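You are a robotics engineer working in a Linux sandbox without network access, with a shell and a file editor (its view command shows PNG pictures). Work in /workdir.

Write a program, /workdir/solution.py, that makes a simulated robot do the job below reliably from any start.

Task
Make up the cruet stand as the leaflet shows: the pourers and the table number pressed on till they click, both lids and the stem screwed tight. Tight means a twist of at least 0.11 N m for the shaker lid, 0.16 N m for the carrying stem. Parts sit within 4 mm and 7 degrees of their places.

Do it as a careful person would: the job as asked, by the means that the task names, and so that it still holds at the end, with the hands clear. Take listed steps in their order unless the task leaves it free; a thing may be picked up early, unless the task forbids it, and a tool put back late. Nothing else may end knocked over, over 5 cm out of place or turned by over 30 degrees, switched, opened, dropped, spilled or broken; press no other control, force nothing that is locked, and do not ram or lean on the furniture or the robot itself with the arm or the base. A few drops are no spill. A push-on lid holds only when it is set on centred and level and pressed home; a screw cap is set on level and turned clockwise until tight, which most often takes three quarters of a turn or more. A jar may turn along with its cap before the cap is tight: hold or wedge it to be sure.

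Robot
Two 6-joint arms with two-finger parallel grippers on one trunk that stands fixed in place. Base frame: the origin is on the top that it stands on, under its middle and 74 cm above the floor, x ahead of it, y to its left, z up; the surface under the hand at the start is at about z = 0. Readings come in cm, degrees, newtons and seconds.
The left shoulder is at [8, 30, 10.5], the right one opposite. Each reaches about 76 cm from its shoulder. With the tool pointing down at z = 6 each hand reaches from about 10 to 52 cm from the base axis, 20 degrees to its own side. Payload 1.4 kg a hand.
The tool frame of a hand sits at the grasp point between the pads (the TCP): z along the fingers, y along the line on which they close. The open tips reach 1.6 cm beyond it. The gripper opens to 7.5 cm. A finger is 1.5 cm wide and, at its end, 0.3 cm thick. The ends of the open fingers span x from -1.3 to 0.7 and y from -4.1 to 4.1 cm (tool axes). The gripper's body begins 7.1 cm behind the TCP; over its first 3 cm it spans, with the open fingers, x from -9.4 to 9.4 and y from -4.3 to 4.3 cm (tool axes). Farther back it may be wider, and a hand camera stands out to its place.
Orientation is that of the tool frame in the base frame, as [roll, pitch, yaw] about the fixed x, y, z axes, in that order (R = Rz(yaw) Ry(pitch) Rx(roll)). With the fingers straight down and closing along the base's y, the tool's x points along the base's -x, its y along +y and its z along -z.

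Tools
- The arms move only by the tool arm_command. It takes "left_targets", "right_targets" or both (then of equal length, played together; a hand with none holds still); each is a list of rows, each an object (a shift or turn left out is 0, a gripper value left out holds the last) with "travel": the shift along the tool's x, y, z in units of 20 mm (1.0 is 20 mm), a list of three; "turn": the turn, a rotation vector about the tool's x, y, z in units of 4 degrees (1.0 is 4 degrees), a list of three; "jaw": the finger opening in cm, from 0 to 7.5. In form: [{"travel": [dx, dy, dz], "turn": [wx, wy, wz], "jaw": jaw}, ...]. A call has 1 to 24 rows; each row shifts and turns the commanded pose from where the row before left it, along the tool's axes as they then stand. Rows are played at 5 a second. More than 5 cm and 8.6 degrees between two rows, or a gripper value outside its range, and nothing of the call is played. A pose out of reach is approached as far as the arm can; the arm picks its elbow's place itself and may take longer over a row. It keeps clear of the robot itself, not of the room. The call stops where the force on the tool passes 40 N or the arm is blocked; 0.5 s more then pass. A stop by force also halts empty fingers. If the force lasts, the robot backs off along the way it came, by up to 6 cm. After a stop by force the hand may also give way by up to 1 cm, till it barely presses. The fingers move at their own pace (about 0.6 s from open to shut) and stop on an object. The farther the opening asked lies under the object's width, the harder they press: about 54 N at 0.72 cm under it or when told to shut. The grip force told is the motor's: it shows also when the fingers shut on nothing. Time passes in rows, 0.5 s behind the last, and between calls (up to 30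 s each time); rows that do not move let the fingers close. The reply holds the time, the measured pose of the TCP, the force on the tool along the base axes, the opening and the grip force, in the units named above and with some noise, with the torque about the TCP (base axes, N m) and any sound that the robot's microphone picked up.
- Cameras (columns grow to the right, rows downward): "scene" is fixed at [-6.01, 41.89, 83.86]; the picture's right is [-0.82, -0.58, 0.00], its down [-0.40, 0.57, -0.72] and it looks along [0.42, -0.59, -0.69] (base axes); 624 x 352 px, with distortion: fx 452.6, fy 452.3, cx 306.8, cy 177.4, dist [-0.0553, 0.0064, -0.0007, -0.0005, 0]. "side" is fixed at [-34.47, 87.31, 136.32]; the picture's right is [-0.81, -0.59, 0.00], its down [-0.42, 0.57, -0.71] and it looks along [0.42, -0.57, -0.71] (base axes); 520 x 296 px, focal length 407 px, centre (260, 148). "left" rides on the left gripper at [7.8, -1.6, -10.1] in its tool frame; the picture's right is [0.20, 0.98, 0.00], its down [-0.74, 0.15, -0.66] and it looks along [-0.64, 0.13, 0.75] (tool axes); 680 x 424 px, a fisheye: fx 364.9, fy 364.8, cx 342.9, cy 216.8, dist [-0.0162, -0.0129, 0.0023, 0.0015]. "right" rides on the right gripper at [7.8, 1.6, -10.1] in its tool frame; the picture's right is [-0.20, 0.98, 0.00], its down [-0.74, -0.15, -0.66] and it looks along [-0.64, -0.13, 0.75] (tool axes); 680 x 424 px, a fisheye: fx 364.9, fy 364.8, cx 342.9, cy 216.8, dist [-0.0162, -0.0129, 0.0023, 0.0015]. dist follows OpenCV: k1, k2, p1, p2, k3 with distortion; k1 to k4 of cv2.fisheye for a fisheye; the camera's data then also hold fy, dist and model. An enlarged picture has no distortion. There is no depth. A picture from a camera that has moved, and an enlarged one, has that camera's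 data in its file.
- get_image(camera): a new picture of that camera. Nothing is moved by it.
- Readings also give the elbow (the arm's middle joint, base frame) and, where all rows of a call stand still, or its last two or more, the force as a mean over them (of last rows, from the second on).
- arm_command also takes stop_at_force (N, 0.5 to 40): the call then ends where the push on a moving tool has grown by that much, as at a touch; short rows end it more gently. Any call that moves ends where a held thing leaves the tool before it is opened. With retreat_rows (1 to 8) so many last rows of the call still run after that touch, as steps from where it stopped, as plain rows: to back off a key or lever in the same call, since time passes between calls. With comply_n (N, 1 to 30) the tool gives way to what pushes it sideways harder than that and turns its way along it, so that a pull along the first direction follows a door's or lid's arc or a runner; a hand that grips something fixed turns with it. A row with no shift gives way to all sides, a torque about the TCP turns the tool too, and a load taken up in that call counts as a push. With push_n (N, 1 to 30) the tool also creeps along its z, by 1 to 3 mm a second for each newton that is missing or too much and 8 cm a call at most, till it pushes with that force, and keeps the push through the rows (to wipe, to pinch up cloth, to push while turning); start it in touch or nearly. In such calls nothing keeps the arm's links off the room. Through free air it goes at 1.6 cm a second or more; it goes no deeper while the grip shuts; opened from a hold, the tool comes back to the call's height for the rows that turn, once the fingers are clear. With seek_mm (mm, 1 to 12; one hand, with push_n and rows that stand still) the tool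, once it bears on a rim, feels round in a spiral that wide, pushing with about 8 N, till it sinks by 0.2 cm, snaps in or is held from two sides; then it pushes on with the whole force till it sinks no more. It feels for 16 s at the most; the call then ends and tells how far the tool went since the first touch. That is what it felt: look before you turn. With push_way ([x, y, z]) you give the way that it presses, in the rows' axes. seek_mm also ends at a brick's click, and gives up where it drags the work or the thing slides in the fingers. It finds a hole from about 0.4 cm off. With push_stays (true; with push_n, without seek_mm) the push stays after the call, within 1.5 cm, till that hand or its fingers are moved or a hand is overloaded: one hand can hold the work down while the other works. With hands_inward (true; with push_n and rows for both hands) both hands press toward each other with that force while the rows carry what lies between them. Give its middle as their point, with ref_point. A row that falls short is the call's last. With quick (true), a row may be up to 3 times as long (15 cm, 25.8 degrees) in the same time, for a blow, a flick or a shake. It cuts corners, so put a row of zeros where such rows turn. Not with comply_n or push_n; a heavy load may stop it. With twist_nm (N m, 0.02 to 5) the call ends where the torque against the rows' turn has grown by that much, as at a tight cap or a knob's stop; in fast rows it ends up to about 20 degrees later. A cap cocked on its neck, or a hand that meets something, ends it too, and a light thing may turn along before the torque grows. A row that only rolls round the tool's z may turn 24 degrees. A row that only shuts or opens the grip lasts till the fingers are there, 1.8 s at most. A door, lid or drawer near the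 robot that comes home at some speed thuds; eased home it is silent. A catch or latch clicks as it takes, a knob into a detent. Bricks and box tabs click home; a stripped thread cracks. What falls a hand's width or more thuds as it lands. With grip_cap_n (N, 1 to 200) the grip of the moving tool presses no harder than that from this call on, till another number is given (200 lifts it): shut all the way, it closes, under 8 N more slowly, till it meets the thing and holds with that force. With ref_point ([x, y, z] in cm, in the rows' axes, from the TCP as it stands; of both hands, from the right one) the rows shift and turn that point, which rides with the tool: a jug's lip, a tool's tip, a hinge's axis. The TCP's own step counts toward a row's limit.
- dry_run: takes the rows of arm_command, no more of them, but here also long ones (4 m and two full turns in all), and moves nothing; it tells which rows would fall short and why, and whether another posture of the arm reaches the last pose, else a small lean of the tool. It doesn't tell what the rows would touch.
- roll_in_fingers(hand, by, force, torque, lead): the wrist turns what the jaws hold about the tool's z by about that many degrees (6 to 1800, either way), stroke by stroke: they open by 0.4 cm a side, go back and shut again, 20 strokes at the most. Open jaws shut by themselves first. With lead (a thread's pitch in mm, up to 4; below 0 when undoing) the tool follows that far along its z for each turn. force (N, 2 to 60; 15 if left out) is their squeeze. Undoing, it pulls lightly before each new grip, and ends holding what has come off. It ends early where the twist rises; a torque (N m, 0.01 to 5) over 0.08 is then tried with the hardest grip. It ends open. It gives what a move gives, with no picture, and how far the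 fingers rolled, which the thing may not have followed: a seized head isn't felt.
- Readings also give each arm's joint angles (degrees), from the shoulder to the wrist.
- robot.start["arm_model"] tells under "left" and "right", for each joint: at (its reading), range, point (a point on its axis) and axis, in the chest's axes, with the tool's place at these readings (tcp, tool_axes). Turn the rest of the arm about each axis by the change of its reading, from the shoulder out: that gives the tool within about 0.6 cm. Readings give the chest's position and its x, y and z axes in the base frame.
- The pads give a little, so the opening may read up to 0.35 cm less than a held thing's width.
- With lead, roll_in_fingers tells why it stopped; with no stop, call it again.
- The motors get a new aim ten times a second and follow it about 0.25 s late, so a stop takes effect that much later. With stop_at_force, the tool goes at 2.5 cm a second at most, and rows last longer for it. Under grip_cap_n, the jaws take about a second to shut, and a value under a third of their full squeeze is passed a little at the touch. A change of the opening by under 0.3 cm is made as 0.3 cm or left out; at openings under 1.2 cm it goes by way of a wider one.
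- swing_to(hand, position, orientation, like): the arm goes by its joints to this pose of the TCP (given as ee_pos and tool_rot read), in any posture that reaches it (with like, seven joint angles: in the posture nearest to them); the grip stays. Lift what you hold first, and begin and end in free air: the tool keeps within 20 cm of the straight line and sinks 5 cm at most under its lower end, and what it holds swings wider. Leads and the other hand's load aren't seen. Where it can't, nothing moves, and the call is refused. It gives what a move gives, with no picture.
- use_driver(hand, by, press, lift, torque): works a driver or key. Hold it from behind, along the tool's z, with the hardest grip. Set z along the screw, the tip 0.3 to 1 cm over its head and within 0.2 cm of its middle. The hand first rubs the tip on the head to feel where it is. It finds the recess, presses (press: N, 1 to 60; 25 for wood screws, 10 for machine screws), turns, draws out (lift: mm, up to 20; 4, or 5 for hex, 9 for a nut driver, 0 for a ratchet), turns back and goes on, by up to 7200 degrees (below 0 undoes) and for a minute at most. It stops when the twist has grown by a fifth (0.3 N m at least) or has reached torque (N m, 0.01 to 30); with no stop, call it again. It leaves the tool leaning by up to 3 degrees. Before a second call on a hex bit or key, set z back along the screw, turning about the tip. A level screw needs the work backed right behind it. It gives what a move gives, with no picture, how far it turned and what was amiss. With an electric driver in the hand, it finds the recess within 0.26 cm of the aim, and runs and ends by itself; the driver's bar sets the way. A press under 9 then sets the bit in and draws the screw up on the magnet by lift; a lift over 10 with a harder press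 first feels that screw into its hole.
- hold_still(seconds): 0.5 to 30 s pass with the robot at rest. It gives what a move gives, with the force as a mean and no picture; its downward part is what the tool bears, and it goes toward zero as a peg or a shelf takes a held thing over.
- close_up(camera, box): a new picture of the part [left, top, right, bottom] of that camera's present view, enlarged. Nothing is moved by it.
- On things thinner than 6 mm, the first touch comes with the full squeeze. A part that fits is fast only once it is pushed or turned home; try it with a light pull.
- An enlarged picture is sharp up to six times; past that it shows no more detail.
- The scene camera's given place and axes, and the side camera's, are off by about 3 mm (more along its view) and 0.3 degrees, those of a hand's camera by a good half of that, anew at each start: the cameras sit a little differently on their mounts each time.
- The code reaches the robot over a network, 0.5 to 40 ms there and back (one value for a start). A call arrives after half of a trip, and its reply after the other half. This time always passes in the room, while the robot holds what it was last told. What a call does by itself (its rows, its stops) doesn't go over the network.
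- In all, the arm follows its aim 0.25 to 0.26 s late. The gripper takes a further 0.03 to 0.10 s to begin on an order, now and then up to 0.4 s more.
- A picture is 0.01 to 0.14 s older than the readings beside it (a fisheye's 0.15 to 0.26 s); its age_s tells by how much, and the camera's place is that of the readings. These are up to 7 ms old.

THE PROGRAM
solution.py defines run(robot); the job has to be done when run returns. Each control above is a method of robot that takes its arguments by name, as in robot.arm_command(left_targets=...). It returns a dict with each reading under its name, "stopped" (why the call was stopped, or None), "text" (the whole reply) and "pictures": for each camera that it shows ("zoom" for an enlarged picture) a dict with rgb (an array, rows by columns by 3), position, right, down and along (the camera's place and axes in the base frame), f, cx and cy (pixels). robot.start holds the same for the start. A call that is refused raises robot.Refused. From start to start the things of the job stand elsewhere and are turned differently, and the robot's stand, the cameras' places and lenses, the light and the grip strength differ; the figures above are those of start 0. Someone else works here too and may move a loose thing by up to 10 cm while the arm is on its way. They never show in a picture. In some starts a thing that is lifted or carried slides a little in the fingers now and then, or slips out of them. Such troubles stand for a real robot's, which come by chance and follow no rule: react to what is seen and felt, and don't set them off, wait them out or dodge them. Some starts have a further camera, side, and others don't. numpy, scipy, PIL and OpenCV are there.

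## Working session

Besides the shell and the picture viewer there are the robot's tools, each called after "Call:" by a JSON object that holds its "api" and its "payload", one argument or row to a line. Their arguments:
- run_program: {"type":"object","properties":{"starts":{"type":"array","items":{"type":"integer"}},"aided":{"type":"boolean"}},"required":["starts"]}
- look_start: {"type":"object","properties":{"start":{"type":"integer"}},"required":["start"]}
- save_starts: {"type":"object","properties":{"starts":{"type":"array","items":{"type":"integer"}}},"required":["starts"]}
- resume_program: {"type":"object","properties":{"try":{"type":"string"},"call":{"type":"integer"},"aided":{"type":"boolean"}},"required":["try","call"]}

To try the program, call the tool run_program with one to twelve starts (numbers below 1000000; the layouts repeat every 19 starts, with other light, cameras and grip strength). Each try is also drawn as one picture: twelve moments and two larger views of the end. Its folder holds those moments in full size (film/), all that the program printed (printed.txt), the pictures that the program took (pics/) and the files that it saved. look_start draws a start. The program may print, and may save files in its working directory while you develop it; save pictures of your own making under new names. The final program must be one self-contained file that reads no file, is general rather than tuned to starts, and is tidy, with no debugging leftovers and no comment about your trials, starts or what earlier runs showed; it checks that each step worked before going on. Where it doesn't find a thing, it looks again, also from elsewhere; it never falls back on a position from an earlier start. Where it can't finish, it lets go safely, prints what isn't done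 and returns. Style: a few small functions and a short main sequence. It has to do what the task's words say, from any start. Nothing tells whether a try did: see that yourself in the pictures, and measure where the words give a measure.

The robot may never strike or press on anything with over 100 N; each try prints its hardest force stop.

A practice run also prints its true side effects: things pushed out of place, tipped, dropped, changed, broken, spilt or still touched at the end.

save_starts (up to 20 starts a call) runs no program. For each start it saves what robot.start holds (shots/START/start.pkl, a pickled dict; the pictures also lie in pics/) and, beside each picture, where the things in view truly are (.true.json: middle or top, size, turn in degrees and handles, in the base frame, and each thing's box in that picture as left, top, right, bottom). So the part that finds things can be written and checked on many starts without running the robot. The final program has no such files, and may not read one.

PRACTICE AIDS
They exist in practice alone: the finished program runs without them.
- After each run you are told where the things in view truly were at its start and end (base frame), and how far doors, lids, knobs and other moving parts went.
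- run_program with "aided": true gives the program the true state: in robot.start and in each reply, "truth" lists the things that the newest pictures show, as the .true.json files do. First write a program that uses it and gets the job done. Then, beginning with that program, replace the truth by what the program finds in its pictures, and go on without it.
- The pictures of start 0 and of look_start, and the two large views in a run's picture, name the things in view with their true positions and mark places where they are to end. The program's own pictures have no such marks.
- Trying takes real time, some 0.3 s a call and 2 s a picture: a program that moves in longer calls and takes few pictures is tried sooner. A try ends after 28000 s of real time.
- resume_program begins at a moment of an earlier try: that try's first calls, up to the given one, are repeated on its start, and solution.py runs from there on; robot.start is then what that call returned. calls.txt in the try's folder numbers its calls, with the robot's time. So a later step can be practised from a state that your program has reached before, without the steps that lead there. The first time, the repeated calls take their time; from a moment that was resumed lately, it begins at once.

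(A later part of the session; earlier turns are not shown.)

```bash
cd /workdir; ls; ls src runs dev; cat build.sh; wc -l src/*
```

```text
build.sh
dev
mont.py
pics
runs
shots
solution.py
src
start0
tmp
dev:
e1.py
e2.py
e3.py
e4.py
err.pkl
exp_common.py
fit.py
geo.py
geofit.py
kin0.py
lib.py
mesh.py
mock.py
shapefit.py
shapes0.py
t.py
t2.py

runs:
002_start1
003_start0
004_start6
004_start8
005_start11
005_start12
005_start6
006_start6
007_start6
008_start6
009_start6
010_start6
011_start6
012_start6

src:
dbg.py
m1_geo.py
m2_shapes.py
m3_see.py
m4_world.py
m5_plan.py
m7_hands.py
x1.py
x2.py
x_truth.py
#!/bin/bash
# usage: build.sh extra.py...   (dev build)
cd /workdir/src; cat m1_geo.py dbg.py m[2-9]_*.py "$@" > ../solution.py
   53 src/dbg.py
  124 src/m1_geo.py
  141 src/m2_shapes.py
  163 src/m3_see.py
  291 src/m4_world.py
  133 src/m5_plan.py
  110 src/m7_hands.py
   32 src/x1.py
   18 src/x2.py
   38 src/x_truth.py
 1103 total
```

```bash
cd /workdir; cat src/m1_geo.py src/m2_shapes.py
```

```text
"""Make up a cruet stand with two arms.

One Kalman filter holds the poses of all things and cameras and the errors of both arms. It is fed by fitting the
outlines of the parts' models to pictures. Grasps and paths are planned against the same models.
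Lengths are in cm, angles in degrees, poses are 4 x 4 matrices, and every part's frame sits at its foot, z up.
"""
import itertools
from collections import namedtuple
from functools import partial

import cv2
import numpy as np
from scipy.sparse.csgraph import dijkstra
from scipy.spatial.distance import cdist
from scipy.spatial.transform import Rotation


class Trouble(Exception):
    """A step did not work."""


# ---------------------------------------------------------------- geometry

inv = np.linalg.inv
length = partial(np.linalg.norm, axis=-1)
X, Y, Z = np.eye(3)


def unit(v):
    return v / (length(v)[..., None] + 1e-12)


def frame(axes, at=(0, 0, 0)):
    T = np.zeros(np.broadcast_shapes(np.shape(axes)[:-2], np.shape(at)[:-1]) + (4, 4))
    T[..., :3, :3], T[..., :3, 3], T[..., 3, 3] = axes, at, 1
    return T


def pose(turn=(0, 0, 0), at=(0, 0, 0)):
    axes = Rotation.from_rotvec(np.reshape(turn, (-1, 3)), degrees=True).as_matrix()
    return frame(axes.reshape(np.shape(turn) + (3,)), at)


def shift(x=0.0, y=0.0, z=0.0):
    return frame(np.eye(3), np.stack(np.broadcast_arrays(x, y, z), -1))


def spin(axis, angle):
    return pose(np.multiply.outer(angle, axis))


def nudge(T, step):
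    return T @ pose(step[..., :3], step[..., 3:])


def change(A, B):
    """The turn and shift, in A's axes, that take A to B."""
    D = inv(A) @ B
    turn = Rotation.from_matrix(D[..., :3, :3].reshape(-1, 3, 3)).as_rotvec(degrees=True)
    return np.concatenate([turn.reshape(D.shape[:-2] + (3,)), D[..., :3, 3]], -1)


def apply(T, points):
    return np.asarray(points) @ T[:3, :3].T + T[:3, 3]


def adjoint(T):
    """Maps a small turn and shift in T's own axes to the frame that T is given in."""
    R = T[:3, :3]
    return np.block([[R, np.zeros((3, 3))], [np.radians(np.cross(T[:3, 3], R.T).T), R]])


def tilt(T):
    return np.degrees(np.arccos(np.clip(T[..., 2, 2], -1, 1)))


def heading(v):
    return np.degrees(np.arctan2(v[..., 1], v[..., 0]))


def leaning(yaw, lean):
    """A tool whose fingers point down, leant towards the compass direction yaw."""
    return spin(Z, yaw) @ spin(Y, 180 - np.asarray(lean))


# ---------------------------------------------------------------- kinematics

LINKS = np.array([[0, 0, 0], [2, 0, 0], [0, 0, 26.4], [24.5, 0, 6], [7.4, 0, 0], [0, 0, 0]])
AXES = np.array([Z, Y, Y, Y, Z, X])
FLANGE = pose(90 * Y, (16.63, 0, -4.4))
LOW = np.array([-115, -88, -62, -88, -88, -118])
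HIGH = np.array([115, 118, 85, 88, 88, 118])


def forward(base, q):
    """Frames of the six links and of the tool."""
    frames = [shift(*base)]
    for i in range(6):
        frames.append(frames[-1] @ pose(q[..., i, None] * AXES[i], LINKS[i]))
    return frames[1:] + [frames[-1] @ FLANGE]


def inverse(base, T):
    """Joint angles for tool poses; the arm is stretched where they lie out of reach."""
    T = T @ inv(FLANGE)
    wrist, d = T[..., :3, 3] - base, T[..., :3, 0]
    out = unit(wrist * [1, 1, 0])
    across = np.cross(Z, out)
    pitch = np.arctan2(-d[..., 2], np.sum(d * out, -1))
    r = length(wrist[..., :2]) - LINKS[1, 0] - LINKS[4, 0] * np.cos(pitch)
    z = wrist[..., 2] + LINKS[4, 0] * np.sin(pitch)
    a, b, c = length(LINKS[2]), length(LINKS[3]), np.hypot(r, z)
    upper = np.arctan2(z, r) + np.arccos(np.clip((a * a + c * c - b * b) / (2 * a * c), -1, 1))
    fore = np.arctan2(z - a * np.sin(upper), r - a * np.cos(upper)) - np.arctan2(LINKS[3, 2], LINKS[3, 0])
    top = np.sin(pitch)[..., None] * out + np.cos(pitch)[..., None] * Z
    roll = np.arctan2(np.sum(T[..., :3, 1] * top, -1), np.sum(T[..., :3, 2] * top, -1))
    return np.degrees(np.stack([np.arctan2(out[..., 1], out[..., 0]), np.pi / 2 - upper, upper - fore - np.pi / 2,
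                                pitch + fore, np.arcsin(np.clip(np.sum(d * across, -1), -1, 1)), roll], -1))


def joint_room(q):
    return np.minimum(q - LOW, HIGH - q).min(-1)


# ---------------------------------------------------------------- models of the things

# How the logarithms of red, green and blue change when a thing of that colour is entered across its outline.
COLOURS = dict(plain=(0, 0, 0), steel=(0, 0, 0), plate=(0, 0, 0), yellow=(.5, .5, -1), red=(1, -1, 0), green=(-1, 1, 0),
               white=(.33, .33, .33), black=(-.33, -.33, -.33), wood=(.6, -1, -.3), tray=(0, -.3, -.7), hand=(0, 0, 0))
POLARITY = np.array(list(COLOURS.values()), np.float32)

Mesh = namedtuple('Mesh', 'quads normals quad_colours edges edge_colours')
Solid = namedtuple('Solid', 'radius low high x y half_x half_y wall', defaults=(0, 0, 0, 0, None))
Grip = namedtuple('Grip', 'height depth width yaws', defaults=(np.arange(0, 360, 15),))
Shape = namedtuple('Shape', 'mesh solids grip', defaults=(None,))


def loft(colour, rings, T=np.eye(4), step=0.5):
    """Faces and edges of the surface through anticlockwise rings, listed from the bottom over the outside to the top."""
    rings = apply(T, rings)
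    V = np.concatenate([np.linspace(a, b, int(length(b - a).max() / step) + 1, endpoint=False)
                        for a, b in zip(rings, rings[1:])] + [rings[-1:]])
    W = np.roll(V, -1, 1)
    quads = np.stack([V[:-1], W[:-1], W[1:], V[1:]], 2)
    n = unit(np.cross(quads[:, :, 2] - quads[:, :, 0], quads[:, :, 3] - quads[:, :, 1]))
    edges = np.concatenate([np.stack([V[1:-1], W[1:-1], n[:-1], n[1:]], 2).reshape(-1, 4, 3),
                            np.stack([V[:-1], V[1:], n, np.roll(n, 1, 1)], 2).reshape(-1, 4, 3)])
    edges = edges[(length(edges[:, 0] - edges[:, 1]) > 1e-3) & (np.sum(edges[:, 2] * edges[:, 3], 1) < .99999)]
    c = list(COLOURS).index(colour)
    return Mesh(quads.reshape(-1, 4, 3), n.reshape(-1, 3), np.full(n[..., 0].size, c), edges, np.full(len(edges), c))


def lathe(colour, profile, T=np.eye(4), sides=32):
    a = np.arange(sides) * 2 * np.pi / sides
    circle = np.c_[np.cos(a), np.sin(a), 0 * a] * 2 / (1 + np.cos(np.pi / sides))
    return loft(colour, [r * circle + z * Z for r, z in profile], T)


def ring(colour, inner, outer, low, high, at):
    return lathe(colour, [(inner, low), (outer, low), (outer, high), (inner, high), (inner, low)], shift(*at))


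def slab(colour, half_x, half_y, profile, T=np.eye(4), step=0.5):
    """A rectangle swept with a profile of (corner radius, height); a radius of None closes the surface."""
    corners = np.array([[1, 1], [-1, 1], [-1, -1], [1, -1], [1, 1]]) * [half_x, half_y]
    centres, angles = [], []
    for k, (a, b) in enumerate(zip(corners, corners[1:])):
        side = np.linspace(a, b, int(length(b - a) / step) + 1, endpoint=False)
        centres += [a] * 6 + list(side)
        angles += list(np.linspace(k, k + 1, 6, endpoint=False)) + [k + 1] * len(side)
    centres, angles = np.c_[centres, np.zeros(len(centres))], np.array(angles) * np.pi / 2
    outward = np.c_[np.cos(angles), np.sin(angles), 0 * angles]
    return loft(colour, [(0 * centres if r is None else centres + r * outward) + z * Z for r, z in profile], T, 2 * step)


def merge(*meshes):
    return Mesh(*map(np.concatenate, zip(*meshes)))


def cruet(colour):
    profile = [(0, 0), (2.21, 0), (2.4, .21), (2.4, 6.1), (2.14, 7.2), (1.6, 8), (1.28, 8.8), (1.15, 9.6), (1.15, 10.6),
               (.85, 10.6), (.85, 8), (0, 8)]
    return Shape(lathe(colour, profile), [Solid(2.4, 0, 7.3), Solid(1.7, 0, 8.7), Solid(1.15, 0, 10.6)], Grip(5.2, .3, 4.8))


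def shaker(colour):
    profile = [(0, 0), (1.72, 0), (1.9, .21), (1.9, 4.6), (1.7, 5), (1.42, 5.01), (1.42, 6), (1.2, 6), (1.2, 5), (0, 5)]
    return Shape(lathe(colour, profile), [Solid(1.9, 0, 5), Solid(1.45, 0, 6)], Grip(3.7, .7, 3.8))


def tray(sockets, radius, height):
    mesh = merge(slab('tray', 14.3, 11.8, [(None, 0), (1.7, 0), (1.7, .95), (1.3, .95), (1.3, .4), (None, .4)], step=1),
                 *[ring('tray', radius - .35, radius, .4, height, at) for at in sockets])
    solids = [Solid(1.7, 0, .4, 0, 0, 14.3, 11.8), Solid(1.5, 0, 1, 0, 0, 14.3, 11.8, .2)]
    return Shape(mesh, solids + [Solid(radius, 0, height, *at) for at in sockets])


def finger(side):
    """A finger whose pad lies in the plane y = 0."""
    sections = [(-6.3, .5, -9.4, .2, 2.6), (-5.1, .5, -9.4, .2, 2.6), (-3.4, .75, -5.5, .2, 1.6), (-2, .7, -3.75, .17, 1.1),
                (-1, .7, -2.65, .04, .7), (1.56, .67, -.52, 0, .27)]
    rings = []
    for z, front, back, inner, outer in sections:
        low, high = sorted([side * inner, side * outer])
        corners = np.array([[front, low, z], [front, high, z], [back, high, z], [back, low, z], [front, low, z]])
        rings.append(np.concatenate([np.linspace(a, b, n, endpoint=False)
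                                     for a, b, n in zip(corners, corners[1:], (2, 10, 2, 10))]))
    return loft('hand', rings + [0 * rings[-1] + rings[-1].mean(0)])


RINGS = dict(yellow=(3, 6.2, 2.55), red=(3, -6.2, 2.55), white=(-3.8, 6.2, 2.05), black=(-3.8, -6.2, 2.05),
             green=(-4, 0, 1.75))
STUD = (3, 0)
STAND = Shape(
    merge(slab('plate', 4.1, 7.1, [(None, .3), (2.9, .3), (2.9, .9), (None, .9)]),
          lathe('steel', [(1.1, .9), (1.1, 1.3), (.3, 1.3), (.3, 2.6), (0, 2.6)], shift(*STUD), 20),
          *[ring(colour, r, r + .35, .9, 2.5, (x, y)) for colour, (x, y, r) in RINGS.items()]),
    [Solid(2.9, 0, .9, 0, 0, 4.1, 7.1), Solid(.3, 0, 2.6, *STUD)]
    + [Solid(r + .17, 0, 2.5, x, y, wall=.17) for x, y, r in RINGS.values()])
HOLDER = Shape(
    merge(lathe('green', [(0, 0), (1.45, 0), (1.6, .2), (1.6, 4.4), (1.27, 4.4), (1.27, 3), (0, 3)]),
          lathe('plain', [(0, 3), (1.15, 3), (1.15, 6.5), (0, 6.5)], sides=12)),
    [Solid(1.6, 0, 4.4), Solid(1.2, 0, 6.6)], Grip(3.6, .8, 3.2))
LID = Shape(
    lathe('steel', [(0, 0), (1.9, 0), (1.9, 1), (1.76, 1.4), (1.53, 1.7), (.8, 1.87), (0, 1.9)]),
    [Solid(1.9, 0, 1.9)], Grip(.75, 1.2, 3.8))
STEM = Shape(
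    merge(lathe('steel', [(0, 0), (1.15, 0), (1.15, 1.9), (.49, 2.45), (.49, 9.9)]),
          lathe('wood', [(0, 9.9), (1.05, 9.9), (1.4, 10.4), (1.4, 12.7), (1.05, 13.1), (0, 13.1)]),
          lathe('steel', [(.38, 13.1), (.38, 14.1), (.25, 14.3), (0, 14.3)], sides=20)),
    [Solid(1.15, 0, 2.2), Solid(.5, 0, 14.3), Solid(1.4, 9.9, 13.1)], Grip(11.5, .3, 2.8))
POURER = Shape(
    merge(lathe('black', [(0, 0), (.65, 0), (.76, .3), (.76, 1.45), (1.25, 1.451), (1.25, 2.45), (0, 2.5)]),
          lathe('steel', [(.26, 2.5), (.26, 4.2), (0, 4.2)], sides=16),
          lathe('steel', [(0, 0), (.26, 0), (.26, 1.5), (0, 1.5)], pose(-27 * Y, 4.2 * Z), 16)),
    [Solid(.76, 0, 2), Solid(1.25, 1.45, 2.5), Solid(.7, 2, 5.6)], Grip(2, 1.1, 2.5))
NUMBER = Shape(
    merge(lathe('red', [(0, 0), (1.2, 0), (1.2, 1.5), (.9, 1.64), (0, 1.64)]),
          slab('red', .16, 2.15, [(None, 1.64), (.05, 1.64), (.05, 5), (None, 5)])),
    [Solid(1.2, 0, 1.6), Solid(.05, 1.6, 5, 0, 0, .16, 2.15)], Grip(2.3, 1.15, 4.4, np.array([0, 180])))
POURER_SOCKETS, STEM_SOCKETS = [(-1, 5), (-1, -6)], [(9, -6)]
CRUET_TRAY, SHAKER_TRAY = tray(POURER_SOCKETS, 1.2, 1.8), tray(STEM_SOCKETS, 1.5, 2.2)
LEAFLET = Shape(slab('white', .1, 21.1, [(None, 0), (.02, 0), (.02, 30.5), (None, 30.5)], step=1),
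                [Solid(.1, 0, 30.5, 0, 0, .2, 21)])
LEAFLET_LEAN = 29
FINGERS = {side: Shape(finger(side), []) for side in (-1, 1)}
PALM = slab('plain', 1, 4.3, [(None, -8.8), (.1, -8.8), (.1, -5.8), (None, -5.8)], shift(.3))


def row_of_balls(start, end, radius):
    return np.c_[np.linspace(start, end, n := int(length(np.subtract(end, start)) / max(radius, .6)) + 2), [radius] * n]


# Balls (x, y, z, radius) that fill a finger, the rest of the hand, and the links that carry it.
FINGER_BALLS = np.concatenate([row_of_balls((.7 - r, r, z), (back + r, r, z), r) for z, back, r in [
    (1.43, -.6, .15), (.8, -1.3, .21), (0, -2, .27), (-1, -2.7, .36), (-2, -3.8, .55), (-3.4, -5.6, .8),
    (-5.4, -9.4, 1.3)]])
HAND_BALLS = np.concatenate(
    [row_of_balls((x, -3.2, -7.8), (x, 3.2, -7.8), 1.4) for x in (-.7, -3.2, -5.6, -8.1)]
    + [row_of_balls((-4.4, 0, -11), (-4.4, 0, -17), 3.1), row_of_balls((-8.2, -2, -9.8), (-8.2, 2, -9.8), 1.4),
       row_of_balls((-1, 0, -11.5), (7, 0, -11.5), 1.5)])
LINK_BALLS = {0: row_of_balls((0, 0, -7), (0, 0, 0), 5), 1: row_of_balls((0, 0, 0), (0, 0, 26.4), 4.5),
              2: row_of_balls((3, 0, 5), (24.5, 0, 6), 4), 3: row_of_balls((7.4, 0, 0), (7.4, 0, 7), 3.5)}
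```

```bash
cd /workdir; cat src/m3_see.py src/m4_world.py
```

```text
# ---------------------------------------------------------------- pictures

class Picture:
    """A picture with its lens."""

    def __init__(self, data):
        self.rgb = data['rgb'].astype(np.float32)
        self.size = np.array(self.rgb.shape[1::-1])
        self.focal = np.array([data['f'], data.get('fy', data['f'])])
        self.centre = np.array([data['cx'], data['cy']])
        self.model, self.dist = data.get('model'), data.get('dist')
        u, _, vt = np.linalg.svd(np.array([data['right'], data['down'], data['along']]).T)
        self.given = frame(u @ vt, data['position'])

    def project(self, Q):
        """Pixels of points in the camera's frame."""
        if self.model == 'fisheye':
            r = length(Q[..., :2]) + 1e-9
            angle = np.minimum(np.arctan2(r, Q[..., 2]), 1.4)
            xy = Q[..., :2] * (angle * np.polyval(np.r_[self.dist[::-1], 1], angle ** 2) / r)[..., None]
        else:
            xy = np.clip(Q[..., :2] / np.maximum(Q[..., 2:], 1e-3), -1.5, 1.5)
            if self.model:
                k1, k2, p1, p2, k3 = self.dist
                r2 = np.sum(xy * xy, -1, keepdims=True)
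                xy = xy * (np.polyval([k3, k2, k1, 1], r2) + 2 * xy @ [[p2], [p1]]) + r2 * [p2, p1]
        return xy * self.focal + self.centre

    def inside(self, uv, border=0):
        return ((uv > border) & (uv < self.size - 1 - border)).all(-1)

    def pixel(self, uv):
        """Index of the nearest pixels."""
        uv = np.clip(uv + .5, 0, self.size - 1).astype(int)
        return uv[..., 1], uv[..., 0]

    def render(self, placed, balls):
        """Distance and colour per pixel of (mesh, pose) pairs and of balls, all in the camera's frame."""
        outlines, far, colours = [], [], []
        for mesh, T in placed:
            front = np.sum((inv(T)[:3, 3] - mesh.quads[:, 0]) * mesh.normals, 1) > 0
            Q = apply(T, mesh.quads[front])
            uv = self.project(Q)
            shown = (Q[..., 2].min(1) > 1) & (uv.max(1) > 0).all(1) & (uv.min(1) < self.size).all(1)
            outlines += list(uv[shown])
            far += list(length(Q[shown].mean(1)))
            colours += list(mesh.quad_colours[front][shown])
        balls = balls[balls[:, 2] > balls[:, 3]]
        across = unit(np.cross(balls[:, :3], Y))
        rim = balls[:, None, :3] + 1.1 * balls[:, None, 3:] * np.stack(
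            [np.cos(a) * across + np.sin(a) * np.cross(unit(balls[:, :3]), across) for a in np.arange(10) * np.pi / 5], 1)
        outlines += list(self.project(rim))
        far += list(length(balls[:, :3]) - balls[:, 3])
        face = np.full(self.rgb.shape[:2], -1, np.int32)
        for k in np.argsort(far)[::-1].tolist():
            cv2.fillConvexPoly(face, np.rint(outlines[k] * 16).astype(np.int32), k, 8, 4)
        return np.append(far, 1e3)[face], np.array(colours + [0] * len(balls) + [-1])[face]

    def outline(self, mesh, T, rendered):
        """The visible outline of a mesh: its points, their pixels, outward normals, colours and weights."""
        E = mesh.edges
        middle = (E[:, 0] + E[:, 1]) / 2
        sight = inv(T)[:3, 3] - middle
        keep = (np.sum(sight * E[:, 2], 1) * np.sum(sight * E[:, 3], 1) < 0) & (mesh.edge_colours > 0)
        E, points, colours = E[keep], middle[keep], mesh.edge_colours[keep]
        Q = apply(T, points)
        uv, far = self.project(Q), length(Q)
        along = self.project(apply(T, E[:, 1])) - self.project(apply(T, E[:, 0]))
        normals = unit(along[:, ::-1] * [1, -1])
        outward = self.project(apply(T, points + .01 * (E[:, 2] + E[:, 3]))) - uv
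        normals *= np.sign(np.sum(normals * outward, 1))[:, None]
        depth, colour = rendered
        outer, inner = self.pixel(uv + 2.5 * normals), self.pixel(uv - 1.5 * normals)
        keep = ((Q[:, 2] > 2) & self.inside(uv, 6) & (depth[outer] > far - .45) & (depth[inner] > far - 2)
                & (colour[inner] == colours) & ((colour[outer] != colours) | (depth[outer] > far + 3)))
        return points[keep], uv[keep], normals[keep], colours[keep], np.minimum(length(along)[keep] / 4, 1.5)

    def motion(self, T, points):
        """Pixels that points of a body move per degree and per cm of the body's own turn and shift."""
        steps = np.concatenate([np.radians(np.cross(np.eye(3)[:, None], points)), np.eye(3)[:, None] + 0 * points])
        return np.moveaxis(self.project(apply(T, points + steps / 1e3)) - self.project(apply(T, points)), 0, -1) * 1e3

    def edges(self, uv, normals, colours, reach):
        """Offsets along the normals, and strengths, of the four likeliest edges of the right colour at each point."""
        offsets = np.arange(-reach - 2, reach + 2.01, .5)
        profile = 0
        for aside in (-1.5, 0, 1.5):
            at = ((uv + aside * normals[:, ::-1] * [1, -1])[:, None] + offsets[:, None] * normals[:, None])
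            profile += cv2.remap(self.rgb, at.astype(np.float32), None, cv2.INTER_CUBIC, None, cv2.BORDER_REPLICATE) / 3
        root = np.sqrt(np.maximum(profile, 0) + 12)
        steep = length(profile[:, 2:-6] - profile[:, 6:-2]) / (2 * root[:, 4:-4].mean(2))
        step, polarity = 2 * np.log(root[:, :-8] / root[:, 8:]), POLARITY[colours][:, None]
        agrees = np.sum(step * polarity, 2) / (length(step) * length(polarity) + .02)
        gate = np.where(polarity.any(2), np.clip(4 * agrees, 0, 1), 1)[:, 1:-1]
        a, b, c = steep[:, :-2], steep[:, 1:-1], steep[:, 2:]
        where = offsets[5:-5] + .5 * np.clip(.5 * (a - c) / np.minimum(a - 2 * b + c, -1e-6), -.5, .5)
        strength = np.where((b > a) & (b >= c), gate * b * b / (b * b + 1.44), 0)
        best = np.argsort(-strength, 1)[:, :4]
        return np.take_along_axis(where, best, 1), np.take_along_axis(strength, best, 1)

    def contrast(self, uv, normals, colours, gap):
        """From -0.3 to 1: how well the colour steps across the outline at each point."""
        if not hasattr(self, 'tints'):
            weights = np.where(POLARITY.any(1)[:, None], POLARITY, .33)
            self.tints = np.log(cv2.GaussianBlur(self.rgb, (0, 0), 1.2) + 12) @ weights.T
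        step = self.tints[self.pixel(uv - gap * normals) + (colours,)] - self.tints[self.pixel(uv + gap * normals) + (colours,)]
        return np.maximum(np.tanh(4 * np.where(POLARITY[colours].any(-1), step, np.abs(step))), -.3) * self.inside(uv)


def search(picture, uv, normals, colours, weights, motion):
    """Try out the main ways in which an outline may be off. Gives the best offset, and what stays free after it."""
    rng = np.random.default_rng(0)
    some = rng.choice(len(uv), min(len(uv), 300), False, weights / weights.sum())
    uv, normals, colours, motion = uv[some], normals[some], colours[some], motion[some]
    _, spread, ways = np.linalg.svd(np.concatenate(motion) / np.sqrt(len(uv)), full_matrices=False)
    count = min(np.sum(spread > 1), 8) if spread[0] > 2.5 else 0
    spread, ways = spread[:count], ways[:count]
    best = np.zeros((1, count))
    if count:
        tries = rng.normal(size=(2500, count)) * 1.2
        for pixels, gap in (3, 4), (2, 3), (1.2, 2.5), (.7, 2), (0, 2):
            moved = uv + np.moveaxis(motion @ ways.T @ tries.T, 2, 0)
            score = picture.contrast(moved, normals, colours, gap).mean(1) - .004 * np.sum(tries ** 2, 1)
            best = tries[np.argsort(-score)[:30]]
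            tries = np.r_[best, np.repeat(best, 20, 0) + rng.normal(size=(600, count)) * np.minimum(pixels / spread, .5)]
    return best[0] @ ways, np.eye(motion.shape[2]) - ways.T * np.maximum(1 - 1.5 / spread, 0) @ ways


def fit(picture, placed, others, balls, root):
    """Fit (mesh, pose) pairs to a picture. Each has seven unknowns, turn, shift and swelling, which are root @ u
    with u of unit variance. Gives u, what the picture tells of it, and each mesh's share of found outline."""
    roots = root.reshape(len(placed), 7, -1)
    u, trust = np.zeros(len(root)), np.ones(len(placed))
    for reach in 0, 8, 5, 4:
        now = [(mesh, nudge(T, (r @ u)[:6])) for (mesh, T), r in zip(placed, roots)]
        rendered = picture.render(now + others, balls)
        lines = [picture.outline(mesh, T, rendered) for mesh, T in now]
        motion = np.concatenate([picture.motion(T, line[0]) @ r[:6] for (_, T), line, r in zip(now, lines, roots)])
        _, uv, normals, colours, weights = map(np.concatenate, zip(*lines))
        owner = np.repeat(np.arange(len(lines)), [len(line[0]) for line in lines])
        seen = np.bincount(owner, weights, len(placed))
        if len(uv) < 10:
            return 0 * u, np.zeros_like(root), 0 * seen, 0 * seen
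        if reach == 0:
            free = np.eye(len(u))
            for group in [owner >= 0] + [owner == k for k in np.argsort(-seen) if seen[k] > 8]:
                step, rest = search(picture, (uv + motion @ u)[group], normals[group], colours[group], weights[group],
                                    motion[group] @ free)
                u, free = u + free @ step, free @ rest
            continue
        offsets, strengths = picture.edges(uv, normals, colours, reach)
        rows = np.einsum('ij,ijk->ik', normals, motion) + roots[owner, 6]
        offsets += (rows @ u - roots[owner, 6] @ u)[:, None]
        for blur in np.geomspace(reach / 2.5, max(reach / 6, .7), 6):
            likely = strengths * np.exp(-.5 * ((offsets - (rows @ u)[:, None]) / blur) ** 2)
            share = likely / (likely.sum(1, keepdims=True) + .1) * (weights * trust[owner])[:, None] / (2 * blur) ** 2
            told = rows.T * share.sum(1) @ rows
            u = np.linalg.solve(told + np.eye(len(u)), rows.T @ np.sum(share * offsets, 1))
        found = np.bincount(owner, weights * likely.max(1), len(placed)) / (seen + 1e-6)
        trust = np.clip(found * 10 - 1.2, 0, 1) * np.clip(seen / 10 - .5, 0, 1) if reach < 8 else trust
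    return u, told, found, seen


# ---------------------------------------------------------------- what is known of the room

class Belief:
    """A Kalman filter over the errors of all bodies."""

    def __init__(self):
        self.cov, self.bodies = np.zeros((0, 0)), []

    def add(self, body, spread):
        slot = slice(len(self.cov), len(self.cov) + len(spread))
        self.cov = np.pad(self.cov, (0, len(spread)))
        self.cov[slot, slot] = np.diag(np.square(spread))
        self.bodies.append(body)
        return slot

    def whiten(self, rows, noise):
        """The root of a measurement's covariance, and the gain from the whitened measurement to the errors."""
        root = np.linalg.cholesky(rows @ self.cov @ rows.T + np.diag(np.square(noise)))
        return root, np.linalg.solve(root, rows @ self.cov).T

    def update(self, gain, u, share):
        self.cov -= gain @ share @ gain.T
        step = gain @ u
        for body in self.bodies:
            body.correct(step[body.slot])

    def transform(self, slot, rows):
        self.cov[slot] = rows @ self.cov
        self.cov[:, slot] = self.cov @ rows.T


def spread(turn, at):
    return np.r_[np.ones(3) * turn, np.ones(3) * at]


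class Body:
    """Something rigid whose pose on its parent is estimated."""

    def __init__(self, parent, local, doubt, shape=None, name=''):
        self.parent, self.local, self.shape, self.name = parent, local, shape, name
        self.belief = parent.belief if parent else Belief()
        self.slot = self.belief.add(self, doubt)

    @property
    def T(self):
        return self.parent.T @ self.local if self.parent else self.local

    def correct(self, step):
        self.local = nudge(self.local, step)

    def motion(self):
        """How the errors turn and shift this body in the room."""
        rows = self.parent.motion() if self.parent else np.zeros((6, len(self.belief.cov)))
        rows[:, self.slot] += adjoint(self.T)
        return rows

    def error(self, other):
        """How the errors turn and shift this body, in its own axes, against another."""
        return adjoint(inv(self.T)) @ (self.motion() - other.motion())

    def doubt(self, other):
        rows = self.error(other)
        return rows @ self.belief.cov @ rows.T

    def loosen(self, turn, at):
        self.belief.cov[self.slot, self.slot] += np.diag(spread(turn, at) ** 2)

    def attach(self, parent):
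        self.belief.transform(self.slot, self.error(parent))
        self.parent, self.local = parent, inv(parent.T) @ self.T

    def put(self, parent, local, turn, at):
        """Forget what was known of this body and start again from a pose."""
        self.belief.transform(self.slot, np.zeros((6, len(self.belief.cov))))
        self.parent, self.local = parent, local
        self.loosen(turn, at)

    def constrain(self, other, misfit, noise):
        """Take in that misfit(pose on the other body) is about zero."""
        T = inv(other.T) @ self.T
        slope = np.array([misfit(nudge(T, step)) - misfit(T) for step in np.eye(6) / 1e3]).T * 1e3
        root, gain = self.belief.whiten(slope @ self.error(other), noise)
        self.belief.update(gain, np.linalg.solve(root, -misfit(T)), np.eye(len(root)))

    def distance(self, points):
        """From points to this body's solids; under zero within them."""
        P, nearest = apply(inv(self.T), points), np.full(len(points), 99.0)
        corners = self.shape.mesh.quads[::7, 0]
        near = ((P > corners.min(0) - 9) & (P < corners.max(0) + 9)).all(1)
        P = P[near]
        for s in self.shape.solids:
            x, y = np.abs(P[:, 0] - s.x) - s.half_x, np.abs(P[:, 1] - s.y) - s.half_y
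            flat = outside(x, y) - s.radius
            flat = np.abs(flat) - s.wall if s.wall else flat
            nearest[near] = np.minimum(nearest[near], outside(flat, np.maximum(s.low - P[:, 2], P[:, 2] - s.high)))
        return nearest


def outside(a, b):
    return np.hypot(np.maximum(a, 0), np.maximum(b, 0)) + np.minimum(np.maximum(a, b), 0)


def read_pose(reply, hand):
    return frame(Rotation.from_euler('xyz', reply[hand + '_tool_rot'], degrees=True).as_matrix(), reply[hand + '_ee_pos'])


class Arm(Body):
    """An arm whose joints differ from their readings by an offset, a slope, their play and a slow drift."""
    PLAY = np.array([.22, .22, .22, .22, .22, .42])
    STIFFNESS = np.radians([80, 80, 80, 10, 10, 10])
    DRIFT = .4

    def __init__(self, robot, table, name):
        super().__init__(table, None, np.repeat([2, .6, .08, self.DRIFT], 6), name=name)
        self.robot, self.errors = robot, np.r_[np.zeros(12), self.PLAY, np.zeros(6)]
        self.base = np.r_[robot.start['arm_model'][name]['point'][0][:2], robot.start['chest position'][2]]
        self.fingers = {side: Body(self, np.eye(4), spread(.1, .02), shape) for side, shape in FINGERS.items()}
        self.read, self.lag = inverse(self.base, read_pose(robot.start, name)), np.zeros(6)
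        self.held = None
        self.sense(robot.start)
        self.aim = self.given
        self.mount = inv(self.given) @ Picture(robot.start['pictures'][name]).given
        self.camera = Body(self, self.mount, spread(.17, (.13, .13, .22)), name=name)

    def terms(self, read, lag):
        return np.hstack([np.eye(6), np.diag((read - [0, 30, -10, 55, 0, 0]) / 40), np.diag(lag), np.eye(6)])

    @property
    def q(self):
        return self.read + self.terms(self.read, self.lag) @ self.errors

    @property
    def T(self):
        return forward(self.base, self.q)[-1]

    def correct(self, step):
        self.errors += step

    def motion(self):
        joints = np.array([adjoint(T)[:, :3] @ axis for T, axis in zip(forward(self.base, self.q), AXES)]).T
        rows = np.zeros((6, len(self.belief.cov)))
        rows[:, self.slot] = joints @ self.terms(self.read, self.lag)
        return rows

    def drift(self, travel):
        keep, slot = np.exp(-travel / 50), slice(self.slot.stop - 6, self.slot.stop)
        self.errors[-6:] *= keep
        self.belief.transform(slot, np.eye(len(self.belief.cov))[slot] * keep)
        self.belief.cov[slot, slot] += np.eye(6) * self.DRIFT ** 2 * (1 - keep ** 2)

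    def sense(self, reply, corners=()):
        """Take in the readings after a move that went by these joint readings."""
        self.reply, self.given, self.jaw = reply, read_pose(reply, self.name), reply[self.name + '_grip_width']
        travel = 0
        for read in [*corners, inverse(self.base, self.given)]:
            self.lag = np.clip(self.lag - (read - self.read) / self.PLAY, -1, 1)
            travel, self.read = travel + length(read - self.read), read
        self.drift(travel)
        for side, finger in self.fingers.items():
            finger.local = shift(y=side * self.jaw / 2)

    def reading_for(self, q, lag):
        return q - self.terms(q - self.errors[:6], lag) @ self.errors

    def play(self, poses, corners=(), touching=False, **options):
        """Command poses, given as they would be read. In free air the aim is then taken to be where the tool is."""
        steps = change(np.concatenate([[self.aim], poses[:-1]]), poses)
        rows = [dict(travel=list(step[3:] / 2), turn=list(step[:3] / 4)) for step in steps]
        for first in range(0, len(rows), 24):
            reply = self.robot.arm_command(**{self.name + '_targets': rows[first:first + 24]}, **options)
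            if reply['stopped']:
                corners, touching = (), False
                break
        self.sense(reply, corners)
        self.aim = poses[-1] if touching else self.given
        return reply

    def follow(self, corners, pace=2.5):
        """Move by the joints through true joint angles."""
        ways = np.diff([self.q, *corners], axis=0)
        reads = [self.reading_for(q, -np.clip(way / self.PLAY, -1, 1)) for q, way in zip(corners, ways)]
        poses = []
        for a, b in zip([self.read] + reads, reads):
            fine = forward(self.base, np.linspace(a, b, 9))[-1]
            steps = change(fine[:-1], fine[1:])
            count = int(12 * max(length(steps[:, 3:]).max() / pace, length(steps[:, :3]).max() / 7.5)) + 2
            eased = (1 - np.cos(np.linspace(0, np.pi, count + 1)[1:, None])) / 2
            poses += list(forward(self.base, a + eased * (b - a))[-1])
        reply = self.play(np.array(poses + poses[-1:]), reads[:-1])
        if reply['stopped']:
            raise Trouble(f"the {self.name} arm was stopped: {reply['stopped']}")

    def line(self, goal, pace=.6, turn=5, pivot=None, press=None, **options):
        """Move the tool, or a point that rides with it, straight to a true pose. With press, the joints' aims are
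        set off so that the tool comes to bear straight down with that many newtons."""
        offset = inv(self.T) @ (self.T if pivot is None else pivot)
        step = change(self.T @ offset, goal @ offset)
        count = int(max(length(step[3:]) / pace, length(step[:3]) / turn, 0 if press is None else 3)) + 1
        shares = np.r_[np.arange(1, count + 1) / count, 1][:, None]
        q = inverse(self.base, nudge(self.T @ offset, shares * step) @ inv(offset))
        reads = np.array([self.reading_for(a, np.clip(self.lag - (a - self.q) / self.PLAY, -1, 1)) for a in q])
        if press is not None:
            *links, tool = forward(self.base, q)
            at = (tool @ offset)[:, :3, 3]
            levers = np.array([np.cross(T[:, :3, :3] @ axis, at - T[:, :3, 3])[:, 2] for T, axis in zip(links, AXES)]).T
            ramp = np.minimum(shares * count / 4, 1)
            reads += (1 - ramp) * (inverse(self.base, self.aim) - self.read) - ramp * press * levers / 100 / self.STIFFNESS
        return self.play(forward(self.base, reads)[-1], touching=press is not None, **options)

    def settle(self, goal, way):
        """Come to a pose with every joint turning as it will when the tool goes on in that way, so that no play is left."""
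        q = inverse(self.base, goal)
        back = inverse(self.base, shift(*-way) @ goal) - q
        self.follow([q + np.where(back < -.15, np.minimum(back, -.9), np.maximum(back, .9)), q], pace=.8)

    def grip(self, jaw, force=200):
        rows = [dict(jaw=float(jaw)), {}, {}]
        self.sense(self.robot.arm_command(**{self.name + '_targets': rows}, grip_cap_n=force))

    def balls(self, q, jaw, fingers=True):
        """Balls (x, y, z, radius) that fill the hand, what it holds, and the links, at these joint angles."""
        hand = [(FINGER_BALLS + [0, jaw / 2, 0, 0]) * [1, side, 1, 1] for side in (-1, 1) if fingers]
        hand += [[[*self.mount[:3, 3] - 1.3 * self.mount[:3, 2], 2]], HAND_BALLS]
        if self.held and fingers:
            skin = self.held.shape.mesh.quads[:, 0]
            hand.append(np.pad(apply(self.held.local, skin[::len(skin) // 90 | 1]), ((0, 0), (0, 1))))
        frames = forward(self.base, q)
        groups = [(frames[-1], np.concatenate(hand))] + [(frames[i], balls) for i, balls in LINK_BALLS.items()]
        placed = [balls[:, :3] @ np.swapaxes(T[..., :3, :3], -1, -2) + T[..., None, :3, 3] for T, balls in groups]
        centres, radii = np.concatenate(placed, -2), np.concatenate([balls[:, 3:] for _, balls in groups])
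        return np.concatenate([centres, np.broadcast_to(radii, centres.shape[:-1] + (1,))], -1)


class Room:
    """The robot, its cameras and the things on the table."""

    def __init__(self, robot):
        self.robot, self.things = robot, []
        self.table = Body(None, np.eye(4), np.zeros(6))
        self.arms = [Arm(robot, self.table, name) for name in ('left', 'right')]
        self.fixed = [Body(self.table, Picture(data).given, spread(.3, (.3, .3, .5)), name=name)
                      for name, data in robot.start['pictures'].items() if name in ('scene', 'side')]
        self.lenses = {name: Picture(data) for name, data in robot.start['pictures'].items()}

    def other(self, arm):
        return self.arms[arm is self.arms[0]]

    def view(self, camera, picture):
        """The estimated pose from which a picture was taken."""
        if camera in self.fixed:
            return camera.T @ inv(self.lenses[camera.name].given) @ picture.given
        return camera.T @ inv(camera.parent.given @ camera.parent.mount) @ picture.given

    def snap(self, camera, at=None, half=8):
        """A new picture; enlarged, if a point is given, to about half cm round it. None if that is not in view."""
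        if at is None:
            return Picture(self.robot.get_image(camera=camera.name)['pictures'][camera.name])
        lens, Q = self.lenses[camera.name], apply(inv(camera.T), at)
        uv, reach = lens.project(Q), max(half * lens.focal[0] / length(Q), 24)
        if Q[2] < 0 or not lens.inside(uv, 10):
            return None
        box = np.clip([uv - reach, uv + reach], 0, lens.size).astype(int).ravel().tolist()
        return Picture(self.robot.close_up(camera=camera.name, box=box)['pictures']['zoom'])

    def stage(self, camera, picture):
        """The bodies in a picture with their meshes and poses, and what else hides them, in the camera's frame."""
        back, bodies = inv(self.view(camera, picture)), []
        for body in self.things + [finger for arm in self.arms for finger in arm.fingers.values()]:
            Q = apply(back @ body.T, body.shape.mesh.quads[::11, 0])
            if np.any((Q[:, 2] > 1) & picture.inside(picture.project(Q), -20)):
                bodies.append(body)
        balls = np.concatenate([arm.balls(arm.q, 0, False) for arm in self.arms if arm is not camera.parent])
        return (bodies, [(body.shape.mesh, back @ body.T) for body in bodies],
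                [(PALM, back @ arm.T) for arm in self.arms], np.c_[apply(back, balls[:, :3]), balls[:, 3]])

    def look(self, camera, at=None, half=8, picture=None):
        """Correct the belief by a picture. Gives, for each body that should be well in view, how much of it was found."""
        picture = picture or self.snap(camera, at, half)
        bodies, placed, others, balls = self.stage(camera, picture) if picture else [[]] * 4
        if not bodies:
            return {}
        rows = np.concatenate([np.pad(body.error(camera), ((0, 1), (0, 0))) for body in bodies])
        noise = np.concatenate([np.r_[spread(.15, .02 + .0004 * length(T[:3, 3])),
                                      .4 + .015 * picture.focal[0] / length(T[:3, 3])] for _, T in placed])
        root, gain = camera.belief.whiten(rows, noise)
        u, told, found, seen = fit(picture, placed, others, balls, root)
        camera.belief.update(gain, u, np.eye(len(u)) - inv(np.eye(len(u)) + told))
        DBG.looked(self, camera, picture, bodies, found, seen, u)  # dbg
        return {body: share for body, share, amount in zip(bodies, found, seen) if amount > 10}
```

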